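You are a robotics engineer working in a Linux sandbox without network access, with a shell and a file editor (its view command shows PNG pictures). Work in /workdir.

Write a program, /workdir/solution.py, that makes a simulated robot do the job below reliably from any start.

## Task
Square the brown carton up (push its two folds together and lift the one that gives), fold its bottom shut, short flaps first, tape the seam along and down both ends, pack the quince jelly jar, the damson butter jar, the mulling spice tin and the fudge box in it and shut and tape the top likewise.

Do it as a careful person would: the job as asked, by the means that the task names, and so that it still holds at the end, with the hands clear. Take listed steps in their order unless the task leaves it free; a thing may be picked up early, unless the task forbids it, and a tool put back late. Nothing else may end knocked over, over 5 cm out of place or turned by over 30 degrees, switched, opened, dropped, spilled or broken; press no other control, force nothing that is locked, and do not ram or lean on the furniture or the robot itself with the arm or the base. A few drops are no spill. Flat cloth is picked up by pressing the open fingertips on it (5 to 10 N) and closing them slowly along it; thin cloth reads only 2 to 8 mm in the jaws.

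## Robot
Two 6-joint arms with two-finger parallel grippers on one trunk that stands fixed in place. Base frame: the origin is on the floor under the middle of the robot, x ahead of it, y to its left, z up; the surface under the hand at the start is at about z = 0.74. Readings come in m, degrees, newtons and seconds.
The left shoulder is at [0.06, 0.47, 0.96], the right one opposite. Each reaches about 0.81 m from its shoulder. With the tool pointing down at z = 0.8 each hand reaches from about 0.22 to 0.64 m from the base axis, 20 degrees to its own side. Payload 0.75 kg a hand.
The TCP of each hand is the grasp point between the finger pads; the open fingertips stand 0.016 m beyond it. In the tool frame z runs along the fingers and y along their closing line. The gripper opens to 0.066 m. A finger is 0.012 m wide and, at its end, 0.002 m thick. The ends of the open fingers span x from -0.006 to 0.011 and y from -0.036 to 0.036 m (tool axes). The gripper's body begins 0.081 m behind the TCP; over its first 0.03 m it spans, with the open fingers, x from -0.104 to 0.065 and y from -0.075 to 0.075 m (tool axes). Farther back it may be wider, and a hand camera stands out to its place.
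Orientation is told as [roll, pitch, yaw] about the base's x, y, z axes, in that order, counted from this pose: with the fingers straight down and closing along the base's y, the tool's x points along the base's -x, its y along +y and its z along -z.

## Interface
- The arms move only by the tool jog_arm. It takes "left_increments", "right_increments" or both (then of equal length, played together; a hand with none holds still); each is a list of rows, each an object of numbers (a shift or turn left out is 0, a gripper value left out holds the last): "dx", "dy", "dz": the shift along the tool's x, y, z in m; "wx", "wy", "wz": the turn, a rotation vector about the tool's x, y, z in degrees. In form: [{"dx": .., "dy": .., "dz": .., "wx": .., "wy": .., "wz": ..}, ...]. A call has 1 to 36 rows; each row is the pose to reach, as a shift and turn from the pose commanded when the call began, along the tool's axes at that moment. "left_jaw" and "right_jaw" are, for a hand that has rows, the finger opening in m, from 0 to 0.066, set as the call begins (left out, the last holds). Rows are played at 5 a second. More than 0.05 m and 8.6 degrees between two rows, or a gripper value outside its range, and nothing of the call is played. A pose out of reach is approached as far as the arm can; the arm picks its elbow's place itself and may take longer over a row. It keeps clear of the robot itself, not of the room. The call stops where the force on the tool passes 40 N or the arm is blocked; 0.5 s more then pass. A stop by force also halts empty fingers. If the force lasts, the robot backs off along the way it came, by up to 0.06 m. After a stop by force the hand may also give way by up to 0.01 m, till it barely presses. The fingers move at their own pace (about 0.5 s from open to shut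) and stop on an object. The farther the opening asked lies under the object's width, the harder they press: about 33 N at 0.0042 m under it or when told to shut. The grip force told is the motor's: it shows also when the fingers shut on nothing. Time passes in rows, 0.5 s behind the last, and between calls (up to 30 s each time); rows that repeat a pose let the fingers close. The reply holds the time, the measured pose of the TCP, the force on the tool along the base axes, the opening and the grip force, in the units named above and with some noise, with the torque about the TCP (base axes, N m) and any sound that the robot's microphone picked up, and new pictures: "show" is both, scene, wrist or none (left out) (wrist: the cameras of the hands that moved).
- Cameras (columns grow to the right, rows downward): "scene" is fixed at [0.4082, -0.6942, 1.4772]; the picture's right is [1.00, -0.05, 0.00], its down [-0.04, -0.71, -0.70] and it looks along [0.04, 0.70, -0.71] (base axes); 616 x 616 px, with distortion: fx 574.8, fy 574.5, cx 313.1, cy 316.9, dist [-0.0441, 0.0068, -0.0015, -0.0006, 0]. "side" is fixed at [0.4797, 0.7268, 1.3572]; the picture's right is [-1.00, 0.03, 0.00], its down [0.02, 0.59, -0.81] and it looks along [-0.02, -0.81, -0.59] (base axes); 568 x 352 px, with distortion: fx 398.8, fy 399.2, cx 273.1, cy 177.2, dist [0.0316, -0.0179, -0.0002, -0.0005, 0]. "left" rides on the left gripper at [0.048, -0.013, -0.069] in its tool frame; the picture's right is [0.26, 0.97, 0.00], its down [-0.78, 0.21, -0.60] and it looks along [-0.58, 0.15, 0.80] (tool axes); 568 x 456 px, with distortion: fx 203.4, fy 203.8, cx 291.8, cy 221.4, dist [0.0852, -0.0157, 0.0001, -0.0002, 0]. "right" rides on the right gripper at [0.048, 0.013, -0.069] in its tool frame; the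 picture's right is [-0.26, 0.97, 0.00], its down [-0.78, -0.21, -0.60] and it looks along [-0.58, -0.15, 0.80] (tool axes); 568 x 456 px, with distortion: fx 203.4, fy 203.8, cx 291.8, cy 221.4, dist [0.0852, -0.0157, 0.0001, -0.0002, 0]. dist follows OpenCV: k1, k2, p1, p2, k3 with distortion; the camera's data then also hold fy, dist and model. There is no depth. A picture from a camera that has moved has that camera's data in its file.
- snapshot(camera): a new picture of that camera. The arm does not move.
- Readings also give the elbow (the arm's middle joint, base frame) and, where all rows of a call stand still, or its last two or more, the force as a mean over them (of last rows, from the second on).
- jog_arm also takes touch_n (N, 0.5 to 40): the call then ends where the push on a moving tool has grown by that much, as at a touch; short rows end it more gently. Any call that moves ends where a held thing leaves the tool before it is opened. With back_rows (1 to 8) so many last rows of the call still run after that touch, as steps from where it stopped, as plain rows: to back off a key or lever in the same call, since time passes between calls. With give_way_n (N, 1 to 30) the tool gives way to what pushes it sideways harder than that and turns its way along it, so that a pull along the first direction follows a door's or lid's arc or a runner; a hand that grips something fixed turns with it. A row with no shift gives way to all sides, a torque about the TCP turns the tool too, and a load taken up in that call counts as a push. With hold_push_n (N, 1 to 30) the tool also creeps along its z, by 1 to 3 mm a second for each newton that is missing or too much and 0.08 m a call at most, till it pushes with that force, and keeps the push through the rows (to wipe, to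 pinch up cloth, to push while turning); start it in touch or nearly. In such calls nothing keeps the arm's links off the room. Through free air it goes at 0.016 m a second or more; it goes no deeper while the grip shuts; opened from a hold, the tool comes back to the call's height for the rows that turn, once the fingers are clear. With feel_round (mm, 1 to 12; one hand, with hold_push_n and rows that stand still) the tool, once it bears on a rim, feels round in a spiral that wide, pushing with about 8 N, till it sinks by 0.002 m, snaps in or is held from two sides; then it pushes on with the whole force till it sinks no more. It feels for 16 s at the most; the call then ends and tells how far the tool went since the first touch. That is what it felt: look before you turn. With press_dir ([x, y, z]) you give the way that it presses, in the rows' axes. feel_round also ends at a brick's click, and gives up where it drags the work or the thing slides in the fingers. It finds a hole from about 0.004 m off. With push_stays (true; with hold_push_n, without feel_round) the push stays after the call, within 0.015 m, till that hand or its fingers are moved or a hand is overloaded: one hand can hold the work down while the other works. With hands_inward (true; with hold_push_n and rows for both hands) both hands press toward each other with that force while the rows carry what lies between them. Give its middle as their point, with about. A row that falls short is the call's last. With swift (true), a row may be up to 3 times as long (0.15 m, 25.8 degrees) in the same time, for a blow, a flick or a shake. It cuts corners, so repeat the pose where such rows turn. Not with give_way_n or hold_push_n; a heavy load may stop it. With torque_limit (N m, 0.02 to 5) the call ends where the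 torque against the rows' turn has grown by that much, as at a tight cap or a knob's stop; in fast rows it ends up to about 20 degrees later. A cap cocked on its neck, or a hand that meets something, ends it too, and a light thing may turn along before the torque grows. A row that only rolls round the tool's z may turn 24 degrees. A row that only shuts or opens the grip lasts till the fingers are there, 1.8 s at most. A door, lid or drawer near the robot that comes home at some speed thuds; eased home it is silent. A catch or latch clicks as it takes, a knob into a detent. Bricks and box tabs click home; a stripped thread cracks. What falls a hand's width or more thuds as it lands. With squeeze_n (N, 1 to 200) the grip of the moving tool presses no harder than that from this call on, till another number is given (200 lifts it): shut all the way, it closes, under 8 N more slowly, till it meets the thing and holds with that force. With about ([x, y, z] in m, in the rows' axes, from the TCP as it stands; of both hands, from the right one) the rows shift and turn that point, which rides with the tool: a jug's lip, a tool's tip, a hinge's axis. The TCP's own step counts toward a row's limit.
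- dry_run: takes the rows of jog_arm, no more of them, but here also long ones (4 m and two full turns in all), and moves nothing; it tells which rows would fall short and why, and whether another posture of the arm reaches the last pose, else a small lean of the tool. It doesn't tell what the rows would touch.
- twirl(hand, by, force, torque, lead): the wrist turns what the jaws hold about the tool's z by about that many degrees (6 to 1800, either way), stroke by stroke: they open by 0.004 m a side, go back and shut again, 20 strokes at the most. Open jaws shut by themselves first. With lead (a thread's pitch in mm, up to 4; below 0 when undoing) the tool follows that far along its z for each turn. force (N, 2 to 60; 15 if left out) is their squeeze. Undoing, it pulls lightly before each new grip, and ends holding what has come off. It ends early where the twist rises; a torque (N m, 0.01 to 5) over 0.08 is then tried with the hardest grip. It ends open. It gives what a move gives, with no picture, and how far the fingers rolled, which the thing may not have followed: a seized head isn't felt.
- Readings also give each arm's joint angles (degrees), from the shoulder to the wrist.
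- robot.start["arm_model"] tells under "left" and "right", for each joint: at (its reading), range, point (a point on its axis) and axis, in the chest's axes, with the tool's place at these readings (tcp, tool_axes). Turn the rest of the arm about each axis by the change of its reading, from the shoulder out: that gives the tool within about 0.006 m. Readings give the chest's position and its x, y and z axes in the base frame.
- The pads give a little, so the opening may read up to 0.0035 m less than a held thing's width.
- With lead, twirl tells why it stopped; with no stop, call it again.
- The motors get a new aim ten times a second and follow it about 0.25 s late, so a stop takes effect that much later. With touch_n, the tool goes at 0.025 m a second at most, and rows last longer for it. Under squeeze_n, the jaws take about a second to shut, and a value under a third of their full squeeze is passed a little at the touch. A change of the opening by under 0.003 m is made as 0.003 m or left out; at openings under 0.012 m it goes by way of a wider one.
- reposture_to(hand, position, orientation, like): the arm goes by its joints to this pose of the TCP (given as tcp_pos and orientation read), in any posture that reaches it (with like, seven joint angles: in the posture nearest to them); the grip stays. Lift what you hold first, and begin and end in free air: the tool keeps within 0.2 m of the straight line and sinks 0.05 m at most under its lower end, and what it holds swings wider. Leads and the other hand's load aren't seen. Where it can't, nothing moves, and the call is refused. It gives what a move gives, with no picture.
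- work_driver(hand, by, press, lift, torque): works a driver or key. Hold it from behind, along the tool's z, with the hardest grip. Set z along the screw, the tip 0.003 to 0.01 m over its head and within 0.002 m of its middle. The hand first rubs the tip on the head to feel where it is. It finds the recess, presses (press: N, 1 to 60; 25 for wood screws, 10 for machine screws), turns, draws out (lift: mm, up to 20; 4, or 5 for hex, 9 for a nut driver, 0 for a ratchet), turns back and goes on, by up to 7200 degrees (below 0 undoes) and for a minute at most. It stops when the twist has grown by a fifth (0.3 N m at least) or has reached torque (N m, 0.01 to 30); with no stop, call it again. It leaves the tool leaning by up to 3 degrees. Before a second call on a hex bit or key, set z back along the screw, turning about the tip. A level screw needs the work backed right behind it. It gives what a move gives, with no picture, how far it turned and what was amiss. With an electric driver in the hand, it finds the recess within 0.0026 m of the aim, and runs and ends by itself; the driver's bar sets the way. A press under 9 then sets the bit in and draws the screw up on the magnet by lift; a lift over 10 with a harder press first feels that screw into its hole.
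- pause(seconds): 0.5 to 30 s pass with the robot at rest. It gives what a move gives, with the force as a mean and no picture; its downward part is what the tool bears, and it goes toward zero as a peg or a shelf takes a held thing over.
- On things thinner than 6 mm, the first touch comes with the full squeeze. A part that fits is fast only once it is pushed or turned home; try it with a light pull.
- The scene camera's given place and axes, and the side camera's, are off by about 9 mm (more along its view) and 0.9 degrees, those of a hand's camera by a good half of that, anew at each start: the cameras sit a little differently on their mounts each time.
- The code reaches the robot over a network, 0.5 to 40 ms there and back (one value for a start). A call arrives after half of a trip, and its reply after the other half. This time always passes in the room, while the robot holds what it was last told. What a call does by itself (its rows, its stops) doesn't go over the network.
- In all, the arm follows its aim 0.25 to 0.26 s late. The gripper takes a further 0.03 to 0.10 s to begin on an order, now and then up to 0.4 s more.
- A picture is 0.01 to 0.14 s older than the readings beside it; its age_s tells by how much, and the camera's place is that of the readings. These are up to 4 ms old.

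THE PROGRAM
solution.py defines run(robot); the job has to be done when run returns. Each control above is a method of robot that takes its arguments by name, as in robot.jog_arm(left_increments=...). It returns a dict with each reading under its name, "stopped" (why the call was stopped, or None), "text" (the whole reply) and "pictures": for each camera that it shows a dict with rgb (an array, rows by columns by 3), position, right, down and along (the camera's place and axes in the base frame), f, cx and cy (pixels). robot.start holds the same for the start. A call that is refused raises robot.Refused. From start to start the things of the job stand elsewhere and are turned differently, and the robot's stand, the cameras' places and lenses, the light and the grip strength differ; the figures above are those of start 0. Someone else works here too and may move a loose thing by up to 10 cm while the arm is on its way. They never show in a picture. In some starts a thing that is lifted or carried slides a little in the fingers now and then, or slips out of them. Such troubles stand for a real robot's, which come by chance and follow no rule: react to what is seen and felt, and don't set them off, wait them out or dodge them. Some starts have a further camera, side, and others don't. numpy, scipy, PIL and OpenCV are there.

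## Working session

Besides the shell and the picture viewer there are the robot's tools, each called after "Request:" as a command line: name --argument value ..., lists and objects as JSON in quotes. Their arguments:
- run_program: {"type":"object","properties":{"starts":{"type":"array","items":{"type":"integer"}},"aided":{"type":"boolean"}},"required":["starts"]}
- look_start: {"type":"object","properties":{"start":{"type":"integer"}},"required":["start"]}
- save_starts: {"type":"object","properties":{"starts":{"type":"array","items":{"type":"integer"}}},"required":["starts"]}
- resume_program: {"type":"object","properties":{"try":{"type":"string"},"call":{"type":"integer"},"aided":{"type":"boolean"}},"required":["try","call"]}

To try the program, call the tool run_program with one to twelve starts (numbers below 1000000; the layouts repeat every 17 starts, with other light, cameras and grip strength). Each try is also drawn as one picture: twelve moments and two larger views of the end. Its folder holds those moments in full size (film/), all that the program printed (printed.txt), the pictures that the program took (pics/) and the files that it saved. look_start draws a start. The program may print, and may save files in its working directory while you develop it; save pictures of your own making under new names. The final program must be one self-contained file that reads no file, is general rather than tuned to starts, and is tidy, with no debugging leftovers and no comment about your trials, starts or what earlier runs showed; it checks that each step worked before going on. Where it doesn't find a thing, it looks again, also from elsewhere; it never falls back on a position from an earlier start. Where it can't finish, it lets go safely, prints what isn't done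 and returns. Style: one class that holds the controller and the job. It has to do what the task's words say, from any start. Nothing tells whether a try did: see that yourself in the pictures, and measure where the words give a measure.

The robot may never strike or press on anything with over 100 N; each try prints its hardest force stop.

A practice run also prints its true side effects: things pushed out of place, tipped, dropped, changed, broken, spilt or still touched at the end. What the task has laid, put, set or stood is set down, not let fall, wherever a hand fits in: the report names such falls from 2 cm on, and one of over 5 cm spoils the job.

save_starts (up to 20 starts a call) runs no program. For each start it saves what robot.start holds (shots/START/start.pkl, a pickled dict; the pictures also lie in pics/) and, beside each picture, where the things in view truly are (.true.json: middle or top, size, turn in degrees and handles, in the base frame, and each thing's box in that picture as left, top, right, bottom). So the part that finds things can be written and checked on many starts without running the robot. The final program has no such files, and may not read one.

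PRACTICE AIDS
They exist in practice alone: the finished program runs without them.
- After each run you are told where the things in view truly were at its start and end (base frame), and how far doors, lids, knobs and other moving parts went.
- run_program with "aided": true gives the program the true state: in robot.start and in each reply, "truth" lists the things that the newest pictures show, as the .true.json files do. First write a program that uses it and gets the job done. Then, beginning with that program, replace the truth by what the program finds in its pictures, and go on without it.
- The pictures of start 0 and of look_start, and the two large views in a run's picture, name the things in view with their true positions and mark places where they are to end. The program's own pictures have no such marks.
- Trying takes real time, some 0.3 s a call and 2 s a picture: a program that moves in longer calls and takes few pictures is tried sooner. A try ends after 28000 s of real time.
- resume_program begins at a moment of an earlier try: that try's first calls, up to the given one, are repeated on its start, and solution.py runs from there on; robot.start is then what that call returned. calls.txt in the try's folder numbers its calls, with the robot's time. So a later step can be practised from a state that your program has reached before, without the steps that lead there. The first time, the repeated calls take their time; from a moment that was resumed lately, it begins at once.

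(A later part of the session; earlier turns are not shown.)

Request:
run_program --starts '[415,419,423,424,425,426,427,428]' --aided true

```text
start 415: the program ran to its end; ended at 647 s after 580 calls; force stops 0; side effects: none; picture: runs/097_start415/film.png
truly, at the start (base frame, m): brown carton middle [0.47, -0.09, 0.742], turned -90.0 degrees; quince jelly jar middle [0.573, 0.348, 0.784], turned -101.0 degrees; brown carton inside top [0.425, -0.09, 0.818], turned -90.0 degrees; damson butter jar middle [0.547, 0.262, 0.784], turned -101.0 degrees; mulling spice tin middle [0.477, 0.377, 0.773], turned -115.0 degrees; fudge box middle [0.452, 0.29, 0.766], turned -104.0 degrees; brown carton left bottom flap middle [0.385, -0.055, 0.748], turned to 0.0 degrees (shut 90.0, open 0.0); brown carton front bottom flap middle [0.381, -0.09, 0.742], turned to 0.0 degrees (shut 90.0, open 0.0); brown carton left wall middle [0.47, -0.055, 0.748], turned to 2.0 degrees (shut 90.0, open 0.0); preserves board middle [0.512, 0.319, 0.744], turned -107.0 degrees; brown carton back bottom flap middle [0.381, -0.24, 0.751], turned to 0.0 degrees (shut 90.0, open 0.0); brown carton back wall middle [0.47, -0.24, 0.751], turned to 178.0 degrees (shut 90.0, open 0.0); brown carton left top flap middle [0.555, -0.055, 0.748], turned to 0.0 degrees (shut 90.0, open 0.0); brown carton right bottom flap middle [0.385, -0.275, 0.744], turned to -0.0 degrees (shut 90.0, open 0.0); brown carton front top flap middle [0.559, -0.09, 0.742], turned to 0.0 degrees (shut 90.0, open 0.0); brown carton right wall middle [0.47, -0.275, 0.744], turned to 2.0 degrees (shut 90.0, open 0.0)
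truly, at the end (base frame, m): brown carton middle [0.375, -0.113, 0.796], turned 180.0 degrees; quince jelly jar middle [0.371, -0.007, 0.781], turned 168.0 degrees; damson butter jar middle [0.309, -0.033, 0.785], turned 150.0 degrees; mulling spice tin middle [0.369, -0.061, 0.77], turned 87.0 degrees; fudge box middle [0.44, -0.052, 0.767], turned -1.0 degrees; brown carton back top flap middle [0.376, 0.074, 0.865], turned to -53.9 degrees (shut 90.0, open 0.0); brown carton front top flap middle [0.375, -0.143, 0.868], turned to -57.0 degrees (shut 90.0, open 0.0); brown carton left top flap middle [0.487, -0.034, 0.879], turned to 0.0 degrees (shut 90.0, open 0.0); brown carton back wall middle [0.376, 0.041, 0.792], turned to 90.3 degrees (shut 90.0, open 0.0); brown carton right top flap middle [0.264, -0.033, 0.879], turned to -0.0 degrees (shut 90.0, open 0.0); brown carton left wall middle [0.487, -0.036, 0.794], turned to 89.7 degrees (shut 90.0, open 0.0); brown carton right wall middle [0.264, -0.035, 0.794], turned to 89.7 degrees (shut 90.0, open 0.0); brown carton back bottom flap middle [0.375, 0.002, 0.743], turned to 90.2 degrees (shut 90.0, open 0.0); brown carton front bottom flap middle [0.375, -0.076, 0.744], turned to 88.6 degrees (shut 90.0, open 0.0); brown carton left bottom flap middle [0.449, -0.037, 0.747], turned to 89.9 degrees (shut 90.0, open 0.0); brown carton right bottom flap middle [0.302, -0.036, 0.747], turned to 89.9 degrees (shut 90.0, open 0.0)
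truly, parts that move: brown carton left bottom flap turns from 90 (shut) to 0 (open) degrees: 0 at the start, 0 to 105.7 on the way, 89.9 at the end; brown carton front bottom flap turns from 90 (shut) to 0 (open) degrees: 0 at the start, -5.1 to 90.3 on the way, 88.6 at the end; brown carton left wall turns from 90 (shut) to 0 (open) degrees: 2 at the start, 2 to 135 on the way, 89.7 at the end; brown carton back bottom flap turns from 90 (shut) to 0 (open) degrees: 0 at the start, -1.5 to 90.3 on the way, 90.2 at the end; brown carton back wall turns from 90 (shut) to 0 (open) degrees: 178 at the start, 45 to 178 on the way, 90.3 at the end; brown carton left top flap turns from 90 (shut) to 0 (open) degrees: 0 at the start, 0 to 0 on the way, 0 at the end; brown carton right bottom flap turns from 90 (shut) to 0 (open) degrees: -0 at the start, -0 to 107.9 on the way, 89.9 at the end; brown carton front top flap turns from 90 (shut) to 0 (open) degrees: 0 at the start, -114.5 to 4.6 on the way, -57 at the end

start 419: the program ran to its end; ended at 664 s after 582 calls; force stops 0; side effects: none; picture: runs/097_start419/film.png
truly, at the start (base frame, m): brown carton middle [0.42, -0.04, 0.742], turned -90.0 degrees; quince jelly jar middle [0.421, 0.304, 0.784], turned 176.0 degrees; brown carton inside top [0.375, -0.04, 0.818], turned -90.0 degrees; damson butter jar middle [0.333, 0.32, 0.784], turned 176.0 degrees; mulling spice tin middle [0.439, 0.402, 0.773], turned 162.0 degrees; fudge box middle [0.351, 0.418, 0.766], turned 173.0 degrees; brown carton left bottom flap middle [0.335, -0.005, 0.748], turned to 0.0 degrees (shut 90.0, open 0.0); brown carton left wall middle [0.42, -0.005, 0.748], turned to 2.0 degrees (shut 90.0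, open 0.0); brown carton front bottom flap middle [0.331, -0.04, 0.742], turned to 0.0 degrees (shut 90.0, open 0.0); brown carton left top flap middle [0.505, -0.005, 0.748], turned to 0.0 degrees (shut 90.0, open 0.0); preserves board middle [0.386, 0.361, 0.744], turned 170.0 degrees; brown carton front top flap middle [0.509, -0.04, 0.742], turned to 0.0 degrees (shut 90.0, open 0.0); brown carton back bottom flap middle [0.331, -0.19, 0.751], turned to 0.0 degrees (shut 90.0, open 0.0); brown carton back wall middle [0.42, -0.19, 0.751], turned to 178.0 degrees (shut 90.0, open 0.0); brown carton right bottom flap middle [0.335, -0.225, 0.744], turned to -0.0 degrees (shut 90.0, open 0.0); brown carton right wall middle [0.42, -0.225, 0.744], turned to 2.0 degrees (shut 90.0, open 0.0)
truly, at the end (base frame, m): brown carton middle [0.346, -0.131, 0.792], turned -180.0 degrees; quince jelly jar middle [0.341, -0.024, 0.78], turned 150.0 degrees; damson butter jar middle [0.28, -0.055, 0.783], turned -3.0 degrees; mulling spice tin middle [0.341, -0.087, 0.769], turned 79.0 degrees; fudge box middle [0.408, -0.072, 0.765], turned 0.0 degrees; brown carton back top flap middle [0.343, 0.053, 0.865], turned to -54.1 degrees (shut 90.0, open 0.0); brown carton front top flap middle [0.346, -0.163, 0.864], turned to -55.9 degrees (shut 90.0, open 0.0); brown carton left top flap middle [0.456, -0.054, 0.877], turned to 0.0 degrees (shut 90.0, open 0.0); brown carton back wall middle [0.343, 0.023, 0.792], turned to 90.8 degrees (shut 90.0, open 0.0); brown carton right top flap middle [0.233, -0.055, 0.877], turned to -0.0 degrees (shut 90.0, open 0.0); brown carton left wall middle [0.456, -0.054, 0.792], turned to 89.2 degrees (shut 90.0, open 0.0); brown carton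 right wall middle [0.233, -0.055, 0.792], turned to 89.2 degrees (shut 90.0, open 0.0); brown carton back bottom flap middle [0.343, -0.016, 0.742], turned to 90.2 degrees (shut 90.0, open 0.0); brown carton front bottom flap middle [0.346, -0.093, 0.742], turned to 90.2 degrees (shut 90.0, open 0.0); red tape gun middle [0.455, -0.386, 0.769], turned -6.0 degrees; brown carton left bottom flap middle [0.418, -0.054, 0.746], turned to 89.9 degrees (shut 90.0, open 0.0)
truly, parts that move: brown carton left bottom flap turns from 90 (shut) to 0 (open) degrees: 0 at the start, 0 to 104 on the way, 89.9 at the end; brown carton left wall turns from 90 (shut) to 0 (open) degrees: 2 at the start, 2 to 135 on the way, 89.2 at the end; brown carton front bottom flap turns from 90 (shut) to 0 (open) degrees: 0 at the start, -6.5 to 90.3 on the way, 90.2 at the end; brown carton left top flap turns from 90 (shut) to 0 (open) degrees: 0 at the start, 0 to 0 on the way, 0 at the end; brown carton front top flap turns from 90 (shut) to 0 (open) degrees: 0 at the start, -111.7 to 5.6 on the way, -55.9 at the end; brown carton back bottom flap turns from 90 (shut) to 0 (open) degrees: 0 at the start, -1.5 to 90.3 on the way, 90.2 at the end; brown carton back wall turns from 90 (shut) to 0 (open) degrees: 178 at the start, 45 to 178 on the way, 90.8 at the end; brown carton right bottom flap turns from 90 (shut) to 0 (open) degrees: -0 at the start, -0 to 108.6 on the way, 89.9 at the end

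start 423: the program ran to its end; ended at 900 s after 857 calls; force stops 3, the hardest at 40 N; side effects: damson jar broken; picture: runs/097_start423/film.png
truly, at the start (base frame, m): brown carton middle [0.37, -0.09, 0.742], turned -90.0 degrees; quince jelly jar middle [0.442, 0.271, 0.784], turned 91.0 degrees; brown carton inside top [0.325, -0.09, 0.818], turned -90.0 degrees; damson butter jar middle [0.45, 0.36, 0.784], turned 91.0 degrees; mulling spice tin middle [0.542, 0.262, 0.773], turned 77.0 degrees; fudge box middle [0.55, 0.351, 0.766], turned 88.0 degrees; brown carton left wall middle [0.37, -0.055, 0.748], turned to 2.0 degrees (shut 90.0, open 0.0); brown carton left bottom flap middle [0.285, -0.055, 0.748], turned to 0.0 degrees (shut 90.0, open 0.0); brown carton front bottom flap middle [0.281, -0.09, 0.742], turned to 0.0 degrees (shut 90.0, open 0.0); brown carton left top flap middle [0.455, -0.055, 0.748], turned to 0.0 degrees (shut 90.0, open 0.0); brown carton front top flap middle [0.459, -0.09, 0.742], turned to 0.0 degrees (shut 90.0, open 0.0); brown carton back wall middle [0.37, -0.24, 0.751], turned to 178.0 degrees (shut 90.0, open 0.0); brown carton back bottom flap middle [0.281, -0.24, 0.751], turned to 0.0 degrees (shut 90.0, open 0.0); preserves board middle [0.496, 0.311, 0.744], turned 85.0 degrees; brown carton back top flap middle [0.459, -0.24, 0.751], turned to 0.0 degrees (shut 90.0, open 0.0); carton leaflet middle [0.7, -0.033, 0.873], turned -72.0 degrees
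truly, at the end (base frame, m): brown carton middle [0.347, -0.13, 0.792], turned -180.0 degrees; quince jelly jar middle [0.341, -0.024, 0.78], turned -118.0 degrees; mulling spice tin middle [0.337, -0.088, 0.77], turned 0.0 degrees; fudge box middle [0.412, -0.077, 0.765], turned 4.0 degrees; brown carton front top flap middle [0.347, -0.162, 0.865], turned to -55.2 degrees (shut 90.0, open 0.0); brown carton back top flap middle [0.343, 0.054, 0.866], turned to -53.3 degrees (shut 90.0, open 0.0); brown carton left top flap middle [0.457, -0.053, 0.877], turned to 0.0 degrees (shut 90.0, open 0.0); brown carton right top flap middle [0.233, -0.054, 0.877], turned to -0.0 degrees (shut 90.0, open 0.0); preserves board middle [0.496, 0.311, 0.744], turned 85.0 degrees; brown carton front bottom flap middle [0.347, -0.092, 0.742], turned to 90.2 degrees (shut 90.0, open 0.0); brown carton left wall middle [0.457, -0.053, 0.792], turned to 88.3 degrees (shut 90.0, open 0.0); brown carton right wall middle [0.233, -0.054, 0.792], turned to 88.3 degrees (shut 90.0, open 0.0); brown carton back wall middle [0.343, 0.023, 0.792], turned to 91.7 degrees (shut 90.0, open 0.0); brown carton left bottom flap middle [0.418, -0.054, 0.746], turned to 89.9 degrees (shut 90.0, open 0.0); brown carton right bottom flap middle [0.271, -0.053, 0.746], turned to 89.9 degrees (shut 90.0, open 0.0); brown carton back bottom flap middle [0.343, -0.015, 0.742], turned to 90.2 degrees (shut 90.0, open 0.0)
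truly, parts that move: brown carton left wall turns from 90 (shut) to 0 (open) degrees: 2 at the start, 2 to 135 on the way, 88.3 at the end; brown carton left bottom flap turns from 90 (shut) to 0 (open) degrees: 0 at the start, 0 to 103.3 on the way, 89.9 at the end; brown carton front bottom flap turns from 90 (shut) to 0 (open) degrees: 0 at the start, -6.1 to 90.3 on the way, 90.2 at the end; brown carton left top flap turns from 90 (shut) to 0 (open) degrees: 0 at the start, 0 to 0 on the way, 0 at the end; brown carton front top flap turns from 90 (shut) to 0 (open) degrees: 0 at the start, -110.5 to 4.4 on the way, -55.2 at the end; brown carton back wall turns from 90 (shut) to 0 (open) degrees: 178 at the start, 45 to 178 on the way, 91.7 at the end; brown carton back bottom flap turns from 90 (shut) to 0 (open) degrees: 0 at the start, -1.5 to 90.3 on the way, 90.2 at the end; brown carton back top flap turns from 90 (shut) to 0 (open) degrees: 0 at the start, -107.3 to 2 on the way, -53.3 at the end
Trying again, as the left arm was blocked
Trying again, as the left arm was blocked
Trying again, as the left arm was blocked
Trying again, as the fallen damson jar is not to be seen
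Trying again, as the fallen damson jar is no longer under the hand
Trying again, as the fallen damson jar is no longer under the hand
Trying again, as the fallen damson jar is no longer under the hand
Trying again, as the fallen damson jar is not in the jaws
Trying again, as the fallen damson jar is not in the jaws
Trying again, as the fallen damson jar is not to be seen
Trying again, as the fallen damson jar is not in the jaws
Trying again, as the fallen damson jar is no longer under the hand

start 424: the program ran to its end; ended at 758 s after 659 calls; force stops 0; side effects: none; picture: runs/097_start424/film.png
truly, at the start (base frame, m): brown carton middle [0.37, -0.19, 0.742], turned -90.0 degrees; quince jelly jar middle [0.45, 0.175, 0.784], turned -84.0 degrees; brown carton inside top [0.325, -0.19, 0.818], turned -90.0 degrees; damson butter jar middle [0.45, 0.085, 0.784], turned -84.0 degrees; mulling spice tin middle [0.35, 0.175, 0.773], turned -98.0 degrees; fudge box middle [0.35, 0.085, 0.766], turned -87.0 degrees; preserves board middle [0.4, 0.13, 0.744], turned -90.0 degrees; brown carton left bottom flap middle [0.285, -0.155, 0.748], turned to 0.0 degrees (shut 90.0, open 0.0); brown carton left wall middle [0.37, -0.155, 0.748], turned to 2.0 degrees (shut 90.0, open 0.0); brown carton front bottom flap middle [0.281, -0.19, 0.742], turned to 0.0 degrees (shut 90.0, open 0.0); brown carton left top flap middle [0.455, -0.155, 0.748], turned to 0.0 degrees (shut 90.0, open 0.0); brown carton back bottom flap middle [0.281, -0.34, 0.751], turned to 0.0 degrees (shut 90.0, open 0.0); brown carton back wall middle [0.37, -0.34, 0.751], turned to 178.0 degrees (shut 90.0, open 0.0); brown carton front top flap middle [0.459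, -0.19, 0.742], turned to 0.0 degrees (shut 90.0, open 0.0); brown carton right bottom flap middle [0.285, -0.375, 0.744], turned to -0.0 degrees (shut 90.0, open 0.0); brown carton right wall middle [0.37, -0.375, 0.744], turned to 2.0 degrees (shut 90.0, open 0.0)
truly, at the end (base frame, m): brown carton middle [0.348, -0.127, 0.792], turned 180.0 degrees; quince jelly jar middle [0.345, -0.017, 0.78], turned 8.0 degrees; brown carton inside top [0.348, -0.051, 0.748], turned 180.0 degrees; damson butter jar middle [0.284, -0.048, 0.783], turned 67.0 degrees; mulling spice tin middle [0.345, -0.095, 0.77], turned 180.0 degrees; fudge box middle [0.416, -0.069, 0.765], turned -180.0 degrees; brown carton back top flap middle [0.349, 0.057, 0.865], turned to -54.7 degrees (shut 90.0, open 0.0); brown carton front top flap middle [0.347, -0.159, 0.865], turned to -55.2 degrees (shut 90.0, open 0.0); brown carton left top flap middle [0.46, -0.051, 0.877], turned to 0.0 degrees (shut 90.0, open 0.0); brown carton back wall middle [0.348, 0.026, 0.792], turned to 90.2 degrees (shut 90.0, open 0.0); brown carton right top flap middle [0.236, -0.05, 0.877], turned to -0.0 degrees (shut 90.0, open 0.0); preserves board middle [0.4, 0.13, 0.744], turned -90.0 degrees; brown carton left wall middle [0.46, -0.051, 0.792], turned to 89.8 degrees (shut 90.0, open 0.0); brown carton right wall middle [0.236, -0.05, 0.792], turned to 89.8 degrees (shut 90.0, open 0.0); brown carton back bottom flap middle [0.348, -0.012, 0.742], turned to 90.1 degrees (shut 90.0, open 0.0); brown carton front bottom flap middle [0.348, -0.089, 0.742], turned to 90.1 degrees (shut 90.0, open 0.0)
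truly, parts that move: brown carton left bottom flap turns from 90 (shut) to 0 (open) degrees: 0 at the start, 0 to 105.4 on the way, 89.8 at the end; brown carton left wall turns from 90 (shut) to 0 (open) degrees: 2 at the start, 2 to 135 on the way, 89.8 at the end; brown carton front bottom flap turns from 90 (shut) to 0 (open) degrees: 0 at the start, -5.5 to 90.3 on the way, 90.1 at the end; brown carton left top flap turns from 90 (shut) to 0 (open) degrees: 0 at the start, 0 to 0 on the way, 0 at the end; brown carton back bottom flap turns from 90 (shut) to 0 (open) degrees: 0 at the start, -0.6 to 90.3 on the way, 90.1 at the end; brown carton back wall turns from 90 (shut) to 0 (open) degrees: 178 at the start, 45 to 178 on the way, 90.2 at the end; brown carton front top flap turns from 90 (shut) to 0 (open) degrees: 0 at the start, -111.4 to 5.3 on the way, -55.2 at the end; brown carton right bottom flap turns from 90 (shut) to 0 (open) degrees: -0 at the start, -0 to 109.1 on the way, 89.8 at the end
Trying again, as the fallen spice tin is no longer under the hand

start 425: the program ran to its end; ended at 798 s after 691 calls; force stops 0; side effects: quince jar broken; picture: runs/097_start425/film.png
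truly, at the start (base frame, m): brown carton middle [0.47, -0.14, 0.742], turned -90.0 degrees; quince jelly jar middle [0.616, 0.315, 0.784], turned -86.0 degrees; brown carton inside top [0.425, -0.14, 0.818], turned -90.0 degrees; damson butter jar middle [0.614, 0.225, 0.784], turned -86.0 degrees; mulling spice tin middle [0.516, 0.318, 0.773], turned -100.0 degrees; fudge box middle [0.514, 0.228, 0.766], turned -89.0 degrees; brown carton left bottom flap middle [0.385, -0.105, 0.748], turned to 0.0 degrees (shut 90.0, open 0.0); brown carton front bottom flap middle [0.381, -0.14, 0.742], turned to 0.0 degrees (shut 90.0, open 0.0); brown carton left wall middle [0.47, -0.105, 0.748], turned to 2.0 degrees (shut 90.0, open 0.0); brown carton back bottom flap middle [0.381, -0.29, 0.751], turned to 0.0 degrees (shut 90.0, open 0.0); brown carton left top flap middle [0.555, -0.105, 0.748], turned to 0.0 degrees (shut 90.0, open 0.0); brown carton back wall middle [0.47, -0.29, 0.751], turned to 178.0 degrees (shut 90.0, open 0.0); brown carton front top flap middle [0.559, -0.14, 0.742], turned to 0.0 degrees (shut 90.0, open 0.0)
truly, at the end (base frame, m): brown carton middle [0.383, -0.423, 0.792], turned -180.0 degrees; brown carton inside top [0.382, -0.346, 0.748], turned -180.0 degrees; damson butter jar middle [0.324, -0.347, 0.784], turned -121.0 degrees; mulling spice tin middle [0.383, -0.382, 0.768], turned -153.0 degrees; fudge box middle [0.444, -0.361, 0.766], turned -1.0 degrees; brown carton front top flap middle [0.383, -0.455, 0.865], turned to -55.1 degrees (shut 90.0, open 0.0); brown carton left top flap middle [0.493, -0.346, 0.878], turned to 0.0 degrees (shut 90.0, open 0.0); brown carton right top flap middle [0.269, -0.347, 0.878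], turned to -0.0 degrees (shut 90.0, open 0.0); brown carton back top flap middle [0.379, -0.239, 0.867], turned to -52.8 degrees (shut 90.0, open 0.0); brown carton front bottom flap middle [0.383, -0.384, 0.742], turned to 89.6 degrees (shut 90.0, open 0.0); brown carton left wall middle [0.493, -0.345, 0.793], turned to 88.9 degrees (shut 90.0, open 0.0); brown carton right wall middle [0.269, -0.346, 0.793], turned to 88.9 degrees (shut 90.0, open 0.0); red tape gun middle [0.552, -0.564, 0.769], turned -4.0 degrees; brown carton left bottom flap middle [0.455, -0.346, 0.746], turned to 89.8 degrees (shut 90.0, open 0.0); brown carton right bottom flap middle [0.307, -0.345, 0.746], turned to 89.8 degrees (shut 90.0, open 0.0); brown carton back wall middle [0.379, -0.269, 0.793], turned to 91.1 degrees (shut 90.0, open 0.0)
truly, parts that move: brown carton left bottom flap turns from 90 (shut) to 0 (open) degrees: 0 at the start, 0 to 105.7 on the way, 89.8 at the end; brown carton front bottom flap turns from 90 (shut) to 0 (open) degrees: 0 at the start, -3.9 to 90.3 on the way, 89.6 at the end; brown carton left wall turns from 90 (shut) to 0 (open) degrees: 2 at the start, 2 to 135 on the way, 88.9 at the end; brown carton back bottom flap turns from 90 (shut) to 0 (open) degrees: 0 at the start, -1.5 to 90.3 on the way, 90.1 at the end; brown carton left top flap turns from 90 (shut) to 0 (open) degrees: 0 at the start, 0 to 0 on the way, 0 at the end; brown carton back wall turns from 90 (shut) to 0 (open) degrees: 178 at the start, 45 to 178 on the way, 91.1 at the end; brown carton front top flap turns from 90 (shut) to 0 (open) degrees: 0 at the start, -111 to 5.2 on the way, -55.1 at the end; brown carton back top flap turns from 90 (shut) to 0 (open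) degrees: 0 at the start, -106.9 to 1.8 on the way, -52.8 at the end
Trying again, as the spice tin is no longer under the hand
Trying again, as the fallen quince jar is not in the jaws
Trying again, as the fallen quince jar is not to be seen
Trying again, as the fallen quince jar is not to be seen

start 426: the program ran to its end; ended at 532 s after 468 calls; force stops 0; side effects: mulling tin was dropped, not set down; mulling spice tin was let fall 5 cm into its place; picture: runs/097_start426/film.png
truly, at the start (base frame, m): brown carton middle [0.42, -0.14, 0.742], turned -90.0 degrees; quince jelly jar middle [0.458, 0.311, 0.784], turned -83.0 degrees; brown carton inside top [0.375, -0.14, 0.818], turned -90.0 degrees; damson butter jar middle [0.459, 0.221, 0.784], turned -83.0 degrees; mulling spice tin middle [0.358, 0.31, 0.773], turned -97.0 degrees; fudge box middle [0.359, 0.22, 0.766], turned -86.0 degrees; brown carton left bottom flap middle [0.335, -0.105, 0.748], turned to 0.0 degrees (shut 90.0, open 0.0); brown carton front bottom flap middle [0.331, -0.14, 0.742], turned to 0.0 degrees (shut 90.0, open 0.0); brown carton left wall middle [0.42, -0.105, 0.748], turned to 2.0 degrees (shut 90.0, open 0.0); brown carton back bottom flap middle [0.331, -0.29, 0.751], turned to 0.0 degrees (shut 90.0, open 0.0); brown carton back wall middle [0.42, -0.29, 0.751], turned to 178.0 degrees (shut 90.0, open 0.0); brown carton left top flap middle [0.505, -0.105, 0.748], turned to 0.0 degrees (shut 90.0, open 0.0); brown carton front top flap middle [0.509, -0.14, 0.742], turned to 0.0 degrees (shut 90.0, open 0.0); preserves board middle [0.409, 0.265, 0.744], turned -89.0 degrees; brown carton back top flap middle [0.509, -0.29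, 0.751], turned to 0.0 degrees (shut 90.0, open 0.0); brown carton right top flap middle [0.505, -0.325, 0.744], turned to -0.0 degrees (shut 90.0, open 0.0)
truly, at the end (base frame, m): brown carton middle [0.339, -0.133, 0.792], turned 179.0 degrees; quince jelly jar middle [0.458, 0.311, 0.784], turned -84.0 degrees; brown carton inside top [0.34, -0.056, 0.748], turned 179.0 degrees; damson butter jar middle [0.459, 0.221, 0.784], turned -83.0 degrees; mulling spice tin middle [0.403, 0.239, 0.774], turned -39.0 degrees; fudge box middle [0.402, -0.081, 0.765], turned 179.0 degrees; brown carton front top flap middle [0.338, -0.165, 0.864], turned to -56.0 degrees (shut 90.0, open 0.0); preserves board middle [0.409, 0.265, 0.744], turned -90.0 degrees; brown carton back top flap middle [0.34, 0.051, 0.866], turned to -53.9 degrees (shut 90.0, open 0.0); brown carton left top flap middle [0.451, -0.058, 0.877], turned to 0.0 degrees (shut 90.0, open 0.0); brown carton right top flap middle [0.227, -0.054, 0.877], turned to -0.0 degrees (shut 90.0, open 0.0); brown carton back wall middle [0.339, 0.021, 0.792], turned to 91.0 degrees (shut 90.0, open 0.0); brown carton left wall middle [0.451, -0.058, 0.792], turned to 89.0 degrees (shut 90.0, open 0.0); brown carton front bottom flap middle [0.339, -0.095, 0.742], turned to 90.2 degrees (shut 90.0, open 0.0); brown carton right wall middle [0.227, -0.054, 0.792], turned to 89.0 degrees (shut 90.0, open 0.0); brown carton left bottom flap middle [0.413, -0.058, 0.746], turned to 89.9 degrees (shut 90.0, open 0.0)
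truly, parts that move: brown carton left bottom flap turns from 90 (shut) to 0 (open) degrees: 0 at the start, 0 to 103.8 on the way, 89.9 at the end; brown carton front bottom flap turns from 90 (shut) to 0 (open) degrees: 0 at the start, -5.4 to 90.3 on the way, 90.2 at the end; brown carton left wall turns from 90 (shut) to 0 (open) degrees: 2 at the start, 2 to 135 on the way, 89 at the end; brown carton back bottom flap turns from 90 (shut) to 0 (open) degrees: 0 at the start, -1.5 to 90.3 on the way, 90.2 at the end; brown carton back wall turns from 90 (shut) to 0 (open) degrees: 178 at the start, 45 to 178 on the way, 91 at the end; brown carton left top flap turns from 90 (shut) to 0 (open) degrees: 0 at the start, 0 to 0 on the way, 0 at the end; brown carton front top flap turns from 90 (shut) to 0 (open) degrees: 0 at the start, -112.2 to 4.9 on the way, -56 at the end; brown carton back top flap turns from 90 (shut) to 0 (open) degrees: 0 at the start, -107.8 to 1.7 on the way, -53.9 at the end
Trying again, as the fudge box slipped out of the fingers
Trying again, as the fallen spice tin is no longer under the hand
Trying again, as the fallen spice tin is no longer under the hand
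Trying again, as the fallen spice tin is no longer under the hand
Trying again, as the fallen spice tin is no longer under the hand

start 427: the program ran to its end; ended at 740 s after 644 calls; force stops 0; side effects: none; picture: runs/097_start427/film.png
truly, at the start (base frame, m): brown carton middle [0.47, -0.19, 0.742], turned -90.0 degrees; quince jelly jar middle [0.487, 0.152, 0.784], turned 154.0 degrees; brown carton inside top [0.425, -0.19, 0.818], turned -90.0 degrees; damson butter jar middle [0.41, 0.199, 0.784], turned 154.0 degrees; mulling spice tin middle [0.54, 0.237, 0.773], turned 140.0 degrees; fudge box middle [0.463, 0.284, 0.766], turned 151.0 degrees; brown carton left bottom flap middle [0.385, -0.155, 0.748], turned to 0.0 degrees (shut 90.0, open 0.0); brown carton front bottom flap middle [0.381, -0.19, 0.742], turned to 0.0 degrees (shut 90.0, open 0.0); brown carton left wall middle [0.47, -0.155, 0.748], turned to 2.0 degrees (shut 90.0, open 0.0); brown carton back bottom flap middle [0.381, -0.34, 0.751], turned to 0.0 degrees (shut 90.0, open 0.0); preserves board middle [0.475, 0.218, 0.744], turned 148.0 degrees; brown carton right bottom flap middle [0.385, -0.375, 0.744], turned to -0.0 degrees (shut 90.0, open 0.0); brown carton back wall middle [0.47, -0.34, 0.751], turned to 178.0 degrees (shut 90.0, open 0.0); brown carton left top flap middle [0.555, -0.155, 0.748], turned to 0.0 degrees (shut 90.0, open 0.0); brown carton front top flap middle [0.559, -0.19, 0.742], turned to 0.0 degrees (shut 90.0, open 0.0); brown carton right wall middle [0.47, -0.375, 0.744], turned to 2.0 degrees (shut 90.0, open 0.0)
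truly, at the end (base frame, m): brown carton middle [0.366, -0.12, 0.792], turned 180.0 degrees; quince jelly jar middle [0.364, -0.011, 0.78], turned -158.0 degrees; damson butter jar middle [0.302, -0.042, 0.783], turned -44.0 degrees; mulling spice tin middle [0.364, -0.077, 0.769], turned 48.0 degrees; fudge box middle [0.429, -0.06, 0.765], turned -1.0 degrees; brown carton front top flap middle [0.366, -0.152, 0.865], turned to -54.5 degrees (shut 90.0, open 0.0); brown carton back top flap middle [0.364, 0.064, 0.866], turned to -53.8 degrees (shut 90.0, open 0.0); brown carton left top flap middle [0.477, -0.044, 0.877], turned to 0.0 degrees (shut 90.0, open 0.0); brown carton back wall middle [0.364, 0.033, 0.792], turned to 91.3 degrees (shut 90.0, open 0.0); brown carton right top flap middle [0.253, -0.043, 0.877], turned to -0.0 degrees (shut 90.0, open 0.0); brown carton left wall middle [0.477, -0.044, 0.792], turned to 88.7 degrees (shut 90.0, open 0.0); brown carton right wall middle [0.253, -0.043, 0.792], turned to 88.7 degrees (shut 90.0, open 0.0); brown carton back bottom flap middle [0.364, -0.005, 0.742], turned to 90.1 degrees (shut 90.0, open 0.0); brown carton front bottom flap middle [0.367, -0.082, 0.742], turned to 90.1 degrees (shut 90.0, open 0.0); brown carton left bottom flap middle [0.439, -0.045, 0.745], turned to 89.8 degrees (shut 90.0, open 0.0); preserves board middle [0.475, 0.218, 0.744], turned 148.0 degrees
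truly, parts that move: brown carton left bottom flap turns from 90 (shut) to 0 (open) degrees: 0 at the start, 0 to 104.5 on the way, 89.8 at the end; brown carton front bottom flap turns from 90 (shut) to 0 (open) degrees: 0 at the start, -5.9 to 90.3 on the way, 90.1 at the end; brown carton left wall turns from 90 (shut) to 0 (open) degrees: 2 at the start, 2 to 135 on the way, 88.7 at the end; brown carton back bottom flap turns from 90 (shut) to 0 (open) degrees: 0 at the start, -0.5 to 90.3 on the way, 90.1 at the end; brown carton right bottom flap turns from 90 (shut) to 0 (open) degrees: -0 at the start, -0 to 108.3 on the way, 89.8 at the end; brown carton back wall turns from 90 (shut) to 0 (open) degrees: 178 at the start, 45 to 178 on the way, 91.3 at the end; brown carton left top flap turns from 90 (shut) to 0 (open) degrees: 0 at the start, 0 to 0 on the way, 0 at the end; brown carton front top flap turns from 90 (shut) to 0 (open) degrees: 0 at the start, -109 to 4.8 on the way, -54.5 at the end

start 428: the program ran to its end; ended at 689 s after 570 calls; force stops 0; side effects: none; picture: runs/097_start428/film.png
truly, at the start (base frame, m): brown carton middle [0.37, -0.19, 0.742], turned -90.0 degrees; quince jelly jar middle [0.373, 0.185, 0.784], turned 82.0 degrees; brown carton inside top [0.325, -0.19, 0.818], turned -90.0 degrees; damson butter jar middle [0.395, 0.272, 0.784], turned 82.0 degrees; mulling spice tin middle [0.47, 0.161, 0.773], turned 68.0 degrees; fudge box middle [0.492, 0.248, 0.766], turned 79.0 degrees; preserves board middle [0.432, 0.216, 0.744], turned 76.0 degrees; brown carton left wall middle [0.37, -0.155, 0.748], turned to 2.0 degrees (shut 90.0, open 0.0); brown carton left top flap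 middle [0.455, -0.155, 0.748], turned to 0.0 degrees (shut 90.0, open 0.0); brown carton left bottom flap middle [0.285, -0.155, 0.748], turned to 0.0 degrees (shut 90.0, open 0.0); brown carton front top flap middle [0.459, -0.19, 0.742], turned to 0.0 degrees (shut 90.0, open 0.0); brown carton front bottom flap middle [0.281, -0.19, 0.742], turned to 0.0 degrees (shut 90.0, open 0.0); brown carton back wall middle [0.37, -0.34, 0.751], turned to 178.0 degrees (shut 90.0, open 0.0); brown carton back top flap middle [0.459, -0.34, 0.751], turned to 0.0 degrees (shut 90.0, open 0.0); brown carton back bottom flap middle [0.281, -0.34, 0.751], turned to 0.0 degrees (shut 90.0, open 0.0); brown carton right wall middle [0.37, -0.375, 0.744], turned to 2.0 degrees (shut 90.0, open 0.0)
truly, at the end (base frame, m): brown carton middle [0.347, -0.153, 0.792], turned -179.0 degrees; quince jelly jar middle [0.373, 0.185, 0.784], turned 82.0 degrees; damson butter jar middle [0.395, 0.272, 0.784], turned 82.0 degrees; mulling spice tin middle [0.723, 0.154, 0.766], turned 170.0 degrees; fudge box middle [0.411, -0.087, 0.765], turned 1.0 degrees; brown carton front top flap middle [0.348, -0.184, 0.865], turned to -54.5 degrees (shut 90.0, open 0.0); preserves board middle [0.432, 0.216, 0.744], turned 76.0 degrees; brown carton left top flap middle [0.458, -0.075, 0.877], turned to 0.0 degrees (shut 90.0, open 0.0); brown carton back top flap middle [0.344, 0.031, 0.865], turned to -54.1 degrees (shut 90.0, open 0.0); brown carton right top flap middle [0.234, -0.078, 0.877], turned to -0.0 degrees (shut 90.0, open 0.0); brown carton front bottom flap middle [0.347, -0.115, 0.742], turned to 90.1 degrees (shut 90.0, open 0.0); brown carton left wall middle [0.458, -0.075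, 0.792], turned to 89.6 degrees (shut 90.0, open 0.0); brown carton right wall middle [0.234, -0.077, 0.792], turned to 89.6 degrees (shut 90.0, open 0.0); brown carton back wall middle [0.345, 0.001, 0.792], turned to 90.4 degrees (shut 90.0, open 0.0); brown carton left bottom flap middle [0.42, -0.076, 0.746], turned to 89.9 degrees (shut 90.0, open 0.0); brown carton right bottom flap middle [0.272, -0.077, 0.746], turned to 89.9 degrees (shut 90.0, open 0.0)
truly, parts that move: brown carton left wall turns from 90 (shut) to 0 (open) degrees: 2 at the start, 2 to 135 on the way, 89.6 at the end; brown carton left top flap turns from 90 (shut) to 0 (open) degrees: 0 at the start, 0 to 0 on the way, 0 at the end; brown carton left bottom flap turns from 90 (shut) to 0 (open) degrees: 0 at the start, 0 to 105.8 on the way, 89.9 at the end; brown carton front top flap turns from 90 (shut) to 0 (open) degrees: 0 at the start, -109.6 to 5.3 on the way, -54.5 at the end; brown carton front bottom flap turns from 90 (shut) to 0 (open) degrees: 0 at the start, -5.7 to 90.3 on the way, 90.1 at the end; brown carton back wall turns from 90 (shut) to 0 (open) degrees: 178 at the start, 45 to 178 on the way, 90.4 at the end; brown carton back top flap turns from 90 (shut) to 0 (open) degrees: 0 at the start, -109.1 to 2.1 on the way, -54.1 at the end; brown carton back bottom flap turns from 90 (shut) to 0 (open) degrees: 0 at the start, -1.5 to 90.3 on the way, 90.2 at the end
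Taping again, as the strip is not whole
Trying again, as the fallen spice tin is not to be seen
Trying again, as the fallen spice tin is not to be seen
Trying again, as the fallen spice tin is not to be seen
Trying again, as the fallen spice tin is not to be seen
```

```bash
cd /workdir; cat dev/tp.sh; cat src/x_tip.py; bash dev/tp.sh "097_*" | cut -c1-200 | head -150
```

```text
for s in /workdir/runs/$1; do echo "## ${s##*/}"; awk 'index($0,"=== 9")==1{p=1} p' $s/out.txt | grep -E "lie#|BAD lie|RETRY|FAILED|packed#.*(fallen|False)|refine#[0-9]* *fal" | grep -v "lie#[0-9]*  \(qui\|dam\)" | awk '!/lie#/ || /TRUE.*\] ([4-9][0-9]|1[0-9][0-9]) /' | sed -E 's/\[ +/[/g; s/ +/ /g; s/ \[0\.7[0-9]*, 0\.[78][0-9]*\]$//' | cut -c1-140; done


class Exp(Watched):
    """Tips things over on purpose, several times, before they are packed."""

    def truth_of(self, name):
        self.shoot('left', 'scene', 'side'); return self.T.get(TRUE_NAME[name])

    def tip(self, name, rng):
        lying = FALLEN[name] in self.goods; shape = FALLEN[name] if lying else name
        self.pick(shape, PACKING[name][3])
        wide = rng.random() < .5
        for n in range(30000):
            az = rng.uniform(-150, 110); way = rng.uniform(0, 360)
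            if 'box' in name: way = az + rng.choice((-90, 90)) + rng.uniform(-12, 12)
            place = self.board + (rng.uniform((-.12, -.12), (.12, -.02)) if wide and n < 10000 else rng.uniform(-.06, .06, 2) * (1, .8) - (0, .025))
            axes = lean(way, rng.uniform(0, 60) if lying else rng.uniform(66, 78) if 'box' in name else rng.uniform(55, 66), aim(az, 0))
            P = vec(*place, .84) + np.array([(-.115, 0, -.112), (-.115, 0, -.155), (0, .075, -.095), (0, -.075, -.095), (.07, 0, -.095), (0, 0, -.2), (0, 0, .05), (0, 0, 0)]) @ axes.T
            if any(np.linalg.norm(P[P[:, 2] < .87, :2] - p, axis=1).min() < .072 for o, (p, _) in self.goods.items() if o != shape): continue
            if not (P[:, 2].min() > .79 and P[:, 0].min() > .23 and P[:, 1].min() > self.centre[1] + .17): continue
            q = inverse('left', (vec(*place, .84), axes)); q2 = inverse('left', (vec(*place, .94), axes))
            if q is not None and q2 is not None and abs(q[4]) > 20 and q[4] < 118 and q[2] > 25 and np.abs(q[[3, 5]]).max() < 160 and np.linalg.norm(vec(*place, .84) - WRIST_TO_TIP * axes[:, 2] - SHOULDER['left']) < .57: break
        else: place, axes = self.goods[shape][0], aim(self.grasp[0], 40)
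        self.move(left=(vec(*place, .94), axes), swing=True)
        self.move(left=(vec(*place, rng.uniform(.835, .845)), axes))
        self.release('left', OPEN, hold=4)

    def see_lie(self, views, name):
        near = self.middle_of_goods()
        found = {shape: self.locate(views, shape, near, 0.18, YAWS.get(shape, [0.0]), 0.002)[0] for shape in (name, FALLEN[name])}
        t = self.T.get(TRUE_NAME[name], {})
        self.say(f'   lie#{len(self.looks)-1}', *[f'{self.thing_text(n, p, y)} y{y:.0f} {s:.2f}' for n, (s, p, y) in found.items()], 'TRUE', t.get('centre'), t.get('tilt'), t.get('yaw'), t.get('foot_top_z'))
        super().see_lie(views, name)
        if t and (45 < t['tilt'] < 135) != (FALLEN[name] in self.goods): self.say('   BAD lie', name)
        if t and FIX:
            self.goods.pop(name, 0); self.goods.pop(FALLEN[name], 0); shape = FALLEN[name] if 45 < t['tilt'] < 135 else name
            self.goods[shape] = np.array(t['centre'][:2]), self.locate(views, shape, np.array(t['centre'][:2]), 0.006, YAWS.get(shape, [0.0]), 0.002)[0][2]

    def update_goods(self, views, least):
        if not FIX: return super().update_goods(views, least)
        return {n: (1, *g) for n, g in self.goods.items()}

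    def refine(self, views, name, place, yaw):
        r = super().refine(views, name, place, yaw); t = self.T.get(TRUE_NAME.get(name.replace('fallen ', '')))
        if FIX and t and (r[0] < .85 or name == 'fallen spice tin'): return 1, np.array(t['centre'][:2]), r[2]
        return r

    def see_packed(self, name, a, b):
        return super().see_packed(name, a, b) or FIX

    def pack(self, name, *a):
        if not hasattr(self, 'board'): self.board = np.array(self.T0board())
        if not hasattr(self, 'tips'):
            self.rng2 = np.random.default_rng(int(self.reading['time'] * 10) + SEED); self.tips = dict(TIPS)
        self.tip_till_fallen(name)
        super().pack(name, *a)

    def tip_till_fallen(self, name):
        while self.tips.get(name) and (name in self.goods or FIX and FALLEN[name] in self.goods):
            self.tips[name] -= 1; self.say(f'--- tip {name} call={self.n}')
            self.attempt(lambda: self.tip(name, self.rng2))
            if self.held['left']: self.set_down('left')
            self.look_over_goods()

    def T0board(self):
        return self.goods['damson jar'][0] + vec(-.05, .044)


TIPS = {}
SEED = 0
FIX = True


def run(robot):
    Exp(robot).work()
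## 097_start415
 lie#73 spi[440 205]ERR[-12 8] y0 0.85 fal[444 205]ERR[-8 8]-6 y156 0.87 TRUE [0.452, 0.197, 0.766] 90 162.0
 refine#74 fal[448 205]ERR[-4 8]2 1.22
 refine#75 fal[446 205]ERR[-6 8]3 0.97
 refine#76 fal[444 205]ERR[-8 8]3 0.65
 packed#78 fallen spice tin True
## 097_start419
## 097_start423
 RETRY the left arm was blocked
 RETRY the left arm was blocked
 RETRY the left arm was blocked
 lie#82 spi[447 269]ERR[-83 -11] y0 1.04 fal[523 279]ERR[-7 -1]-1 y168 0.86 TRUE [0.53, 0.28, 0.774] 90 -11.0
 refine#83 fal[528 281]ERR[-2 1]-1 1.08
 refine#84 fal[526 279]ERR[-4 -1]0 0.96
 refine#85 fal[524 280]ERR[-6 0]-7 0.87
 packed#87 fallen spice tin True
 refine#104 fal[609 9] 0.72
 refine#105 fal[627 9] 0.71
 RETRY the fallen damson jar is not to be seen
 refine#110 fal[405 261] 0.75
 refine#111 fal[405 261] 0.84
 refine#112 fal[402 264] 0.80
 refine#113 fal[395 265] 0.57
 RETRY the fallen damson jar is no longer under the hand
 refine#118 fal[404 263] 0.80
 refine#119 fal[404 264] 0.94
 refine#120 fal[402 264] 0.64
 refine#121 fal[395 266] 0.59
 RETRY the fallen damson jar is no longer under the hand
 refine#126 fal[403 262] 0.92
 refine#127 fal[402 264] 0.69
 refine#128 fal[395 264] 0.57
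 RETRY the fallen damson jar is no longer under the hand
 refine#133 fal[404 263] 0.94
 refine#134 fal[402 264] 0.66
 refine#135 fal[395 265] 0.61
 RETRY the fallen damson jar is not in the jaws
 refine#140 fal[443 116]ERR[3 1]2 0.97
 refine#141 fal[439 116]ERR[-1 1]0 0.99
 refine#142 fal[439 118]ERR[-1 3]-2 1.08
 refine#150 fal[403 262] 0.71
 refine#151 fal[403 262] 0.95
 refine#152 fal[395 263] 0.66
 refine#153 fal[392 264] 0.63
 RETRY the fallen damson jar is not in the jaws
 refine#158 fal[402 263] 0.66
 refine#159 fal[402 262] 0.74
 RETRY the fallen damson jar is not to be seen
 refine#164 fal[403 262] 0.69
 refine#165 fal[402 262] 0.83
 refine#166 fal[401 263] 0.79
 refine#167 fal[394 264] 0.65
 RETRY the fallen damson jar is not in the jaws
 refine#172 fal[402 262] 0.83
 refine#173 fal[401 263] 0.75
 refine#174 fal[394 264] 0.56
 RETRY the fallen damson jar is no longer under the hand
 refine#179 fal[403 262] 0.66
 refine#180 fal[403 262] 0.65
=== FAILED "solution.py", line 2113, in work
## 097_start424
 lie#63 spi[342 150]ERR[-8 0] y0 0.78 fal[346 152]ERR[-4 2]4 y312 1.00 TRUE [0.35, 0.15, 0.774] 90 -52.0
 refine#65 fal[346 150]ERR[-4 0]-0 0.98
 refine#66 fal[345 152]ERR[-5 2]-0 0.72
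 refine#67 fal[345 152]ERR[-5 2]-0 0.60
 RETRY the fallen spice tin is no longer under the hand
 lie#71 spi[332 140]ERR[-18 -10] y0 0.79 fal[346 152]ERR[-4 2]4 y312 0.95 TRUE [0.35, 0.15, 0.774] 90 -52.0
 refine#72 fal[347 146]ERR[-3 -4]1 1.09
 refine#73 fal[348 147]ERR[-2 -3]2 0.95
 refine#74 fal[347 145]ERR[-3 -5]2 0.79
 packed#77 fallen spice tin True
 refine#103 fal[426 111]ERR[2 -2]0 1.32
 refine#104 fal[426 111]ERR[2 -2]-2 1.41
 refine#105 fal[426 110]ERR[2 -3]-2 1.34
## 097_start425
 RETRY the spice tin is no longer under the hand
 refine#97 fal[553 207]ERR[2 -1]-0 1.39
 refine#98 fal[553 208]ERR[2 0]-0 1.44
 refine#99 fal[553 208]ERR[2 0]-0 1.37
 refine#107 fal[598 222] 0.82
 refine#108 fal[599 217] 0.85
 refine#109 fal[595 217] 0.66
 RETRY the fallen quince jar is not in the jaws
 refine#115 fal[253 -62] 0.02
 refine#116 fal[252 -52] 0.02
 RETRY the fallen quince jar is not to be seen
 refine#122 fal[271 -70] 0.14
 refine#123 fal[271 -71] 0.13
 RETRY the fallen quince jar is not to be seen
=== FAILED ~~~~~^^^^^^^^^^^^^^^^^^^^^^^^^^^^^^^^^^^^^^^^^^^^^^^^^^^^^^^^^^^^^^^^^^^^^^^^^^^^^
## 097_start426
 RETRY the fudge box slipped out of the fingers
 lie#64 spi[388 239]ERR[-15 0] y0 0.84 fal[396 243]ERR[-7 4]3 y324 0.97 TRUE [0.403, 0.239, 0.774] 90 -39.0
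 refine#65 fal[396 242]ERR[-7 3]2 1.06
 refine#66 fal[393 246]ERR[-10 7]4 0.66
 refine#67 fal[383 253]ERR[-20 14]2 0.69
 RETRY the fallen spice tin is no longer under the hand
 lie#71 spi[389 238]ERR[-14 -1] y0 0.93 fal[397 242]ERR[-6 3]3 y324 1.01 TRUE [0.403, 0.239, 0.774] 90 -39.0
 refine#72 fal[397 242]ERR[-6 3]2 1.06
 refine#73 fal[394 246]ERR[-9 7]4 0.67
 refine#74 fal[384 253]ERR[-19 14]2 0.68
 RETRY the fallen spice tin is no longer under the hand
 lie#78 spi[387 237]ERR[-16 -2] y0 0.91 fal[397 241]ERR[-6 2]3 y324 1.01 TRUE [0.403, 0.239, 0.774] 90 -39.0
 refine#79 fal[396 243]ERR[-7 4]2 1.15
 refine#80 fal[394 246]ERR[-9 7]2 0.79
 refine#81 fal[383 254]ERR[-20 15]8 0.70
 RETRY the fallen spice tin is no longer under the hand
 lie#85 spi[389 238]ERR[-14 -1] y0 0.90 fal[397 242]ERR[-6 3]3 y324 1.00 TRUE [0.403, 0.239, 0.774] 90 -39.0
 refine#86 fal[396 243]ERR[-7 4]2 1.09
 refine#87 fal[393 246]ERR[-10 7]4 0.65
 refine#88 fal[383 253]ERR[-20 14]4 0.71
 RETRY the fallen spice tin is no longer under the hand
 lie#92 spi[389 238]ERR[-14 -1] y0 0.95 fal[397 242]ERR[-6 3]3 y324 1.03 TRUE [0.403, 0.239, 0.774] 90 -39.0
 refine#93 fal[397 242]ERR[-6 3]2 1.13
 refine#94 fal[393 246]ERR[-10 7]4 0.68
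 refine#95 fal[384 253]ERR[-19 14]4 0.71
=== FAILED Traceback (most recent call last):
## 097_start427
## 097_start428
 lie#82 spi[381 178]ERR[-342 24] y0 0.87 fal[371 180]ERR[-352 26]-86 y84 0.54 TRUE [0.723, 0.154, 0.766] 90 170.0
 refine#83 fal[488 257]ERR[-235 103]86 0.78
 refine#84 fal[488 257]ERR[-235 103]86 0.78
 RETRY the fallen spice tin is not to be seen
 lie#88 spi[384 176]ERR[-339 22] y0 0.87 fal[372 180]ERR[-351 26]-86 y84 0.56 TRUE [0.723, 0.154, 0.766] 90 170.0
 refine#89 fal[488 256]ERR[-235 102]86 0.78
 refine#90 fal[405 222]ERR[-318 68]-50 0.61
 RETRY the fallen spice tin is not to be seen
 lie#94 spi[383 177]ERR[-340 23] y0 0.88 fal[371 179]ERR[-352 25]-86 y84 0.56 TRUE [0.723, 0.154, 0.766] 90 170.0
 refine#95 fal[406 221]ERR[-317 67]-54 0.56
 refine#96 fal[488 256]ERR[-235 102]86 0.77
 RETRY the fallen spice tin is not to be seen
 lie#100 spi[383 177]ERR[-340 23] y0 0.87 fal[371 179]ERR[-352 25]-86 y84 0.56 TRUE [0.723, 0.154, 0.766] 90 170.0
 refine#101 fal[488 256]ERR[-235 102]86 0.78
 refine#102 fal[405 221]ERR[-318 67]-50 0.61
 RETRY the fallen spice tin is not to be seen
 lie#106 spi[381 176]ERR[-342 22] y0 0.86 fal[371 180]ERR[-352 26]-86 y84 0.55 TRUE [0.723, 0.154, 0.766] 90 170.0
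 refine#107 fal[488 257]ERR[-235 103]88 0.78
 refine#108 fal[488 256]ERR[-235 102]86 0.78
=== FAILED Traceback (most recent call last):
```

```bash
cd /workdir; wc -l src/d_job.py; grep -n "def " src/d_job.py
```

```text
971 src/d_job.py
4:    def flat(self, along, across, height):
9:    def opening(self):
13:    def at(self, a, b, h):
16:    def on_flap(self, side, angle, radius, along=0.0):
22:    def lookout(self, hand):
30:    def attempt(self, action):
39:    def retry(self, action, recover, tries=3):
47:    def back_off(self, hand):
54:    def way_off(self, hand):
60:    def stand_back(self):
66:    def survey(self):
86:    def room_to_goods(self):
89:    def centre_carton(self):
107:    def leave_flat_carton(self):
111:    def square_up(self):
127:    def push_folds(self, left_height, right_height):
132:        def beside(height):
171:    def raise_walls(self):
179:        def shift(angle):
182:        def right_pose(angle):
190:        def left_pose(angle):
196:        def spring_back(angle):
216:    def on_roof(self, along, tilt, height):
221:    def lift_tube(self):
230:    def leave_tube(self):
238:    def stand_up(self):
245:        def hanging(azimuth, height):
265:    def shear_square(self):
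281:    def shut_flaps(self):
282:        def fold_all():
292:    def leave_flaps(self):
303:    def fold_short_flaps(self):
307:        def far(angle):
314:        def near(angle):
337:    def free_right_fingers(self):
341:    def pinch(self, angle, back=0.0, height=0.0):
346:    def push(self, hand, angle):
356:    def on_left_flap(self, angle):
359:    def fold_left_flap(self):
368:    def meet_left_flap(self):
382:    def fold_right_flap(self):
395:    def hold_seam(self):
399:        def push(angle):
420:    def check_shut(self):
431:    def gun_grip(self, droop, height=0.0):
438:    def gun_pose(self, a, h, tilt, b=0.0, yaw=0):
445:    def roller(self):
450:    def find_gun(self):
453:    def over_gun(self):
457:    def suit_gun_to_wrist(self):
466:    def take_gun(self):
480:    def fetch_gun(self):
483:    def drop_gun_grip(self):
490:    def lay_gun_down(self):
498:    def put_gun_back(self):
503:    def lay_tape(self):
510:    def stroke(self):
521:    def lift_gun(self, **other_hand):
528:    def break_off_stroke(self):
535:    def on_far_wall(self, a, h, tilt):
538:    def tape_far_wall(self):
551:    def tape_seam(self):
570:    def hold_beside_seam(self):
580:    def on_near_wall(self, a, h, tilt=64):
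584:    def tape_near_wall(self):
608:    def steer_roller(self, h, shift=0.0):
614:    def cut_tape(self):
621:    def end_view(self, hand):
626:    def strip_is_whole(self, depth):
637:    def check_tape(self):
649:    def clamp(self, hand, gap, h, pitch, spin, roll=0.0):
655:    def both(self, poses_of):
658:    def squeeze(self, lag):
669:    def carry(self, place, turn, poses_of, parts):
678:    def turn_over(self):
686:    def slide_to_lane(self):
701:    def roll_over(self):
703:        def pose(hand, h, pitch, roll=0.0):
721:    def spread_flaps(self):
723:        def inside(hand, angle, height=0.0):
743:    def shift_sideways(self, least, most):
756:    def nearest_goods(self):
759:    def finger_room(self, name, azimuth, offset):
771:    def toward(self, name):
774:    def choose_grasp(self, name):
782:        def worth(option):
791:    def grasp_pose(self, name, tilt, height):
803:    def hover(self, name, tilt):
808:    def pick(self, name, tilt):
824:    def place(self, name, a, b, azimuth, tilt, tip):
825:        def pose(a, b, lift):
849:    def stand_jar_up(self, name):
851:        def pose(axes, height):
854:        def put(axes, height):
875:    def check_held(self, name):
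880:    def pack(self, name, a, b, azimuth, tilt, tip=0.0):
882:        def pick_and_place():
894:    def look_over_goods(self):
910:    def after_tow(self, way):
917:    def miss_of_top_place(self, place):
921:    def slide_to_top_place(self):
923:        def corner(inset, h):
937:    def steps(self):
938:        def patient(step):
950:    def set_down(self, hand):
965:    def let_go(self):
```

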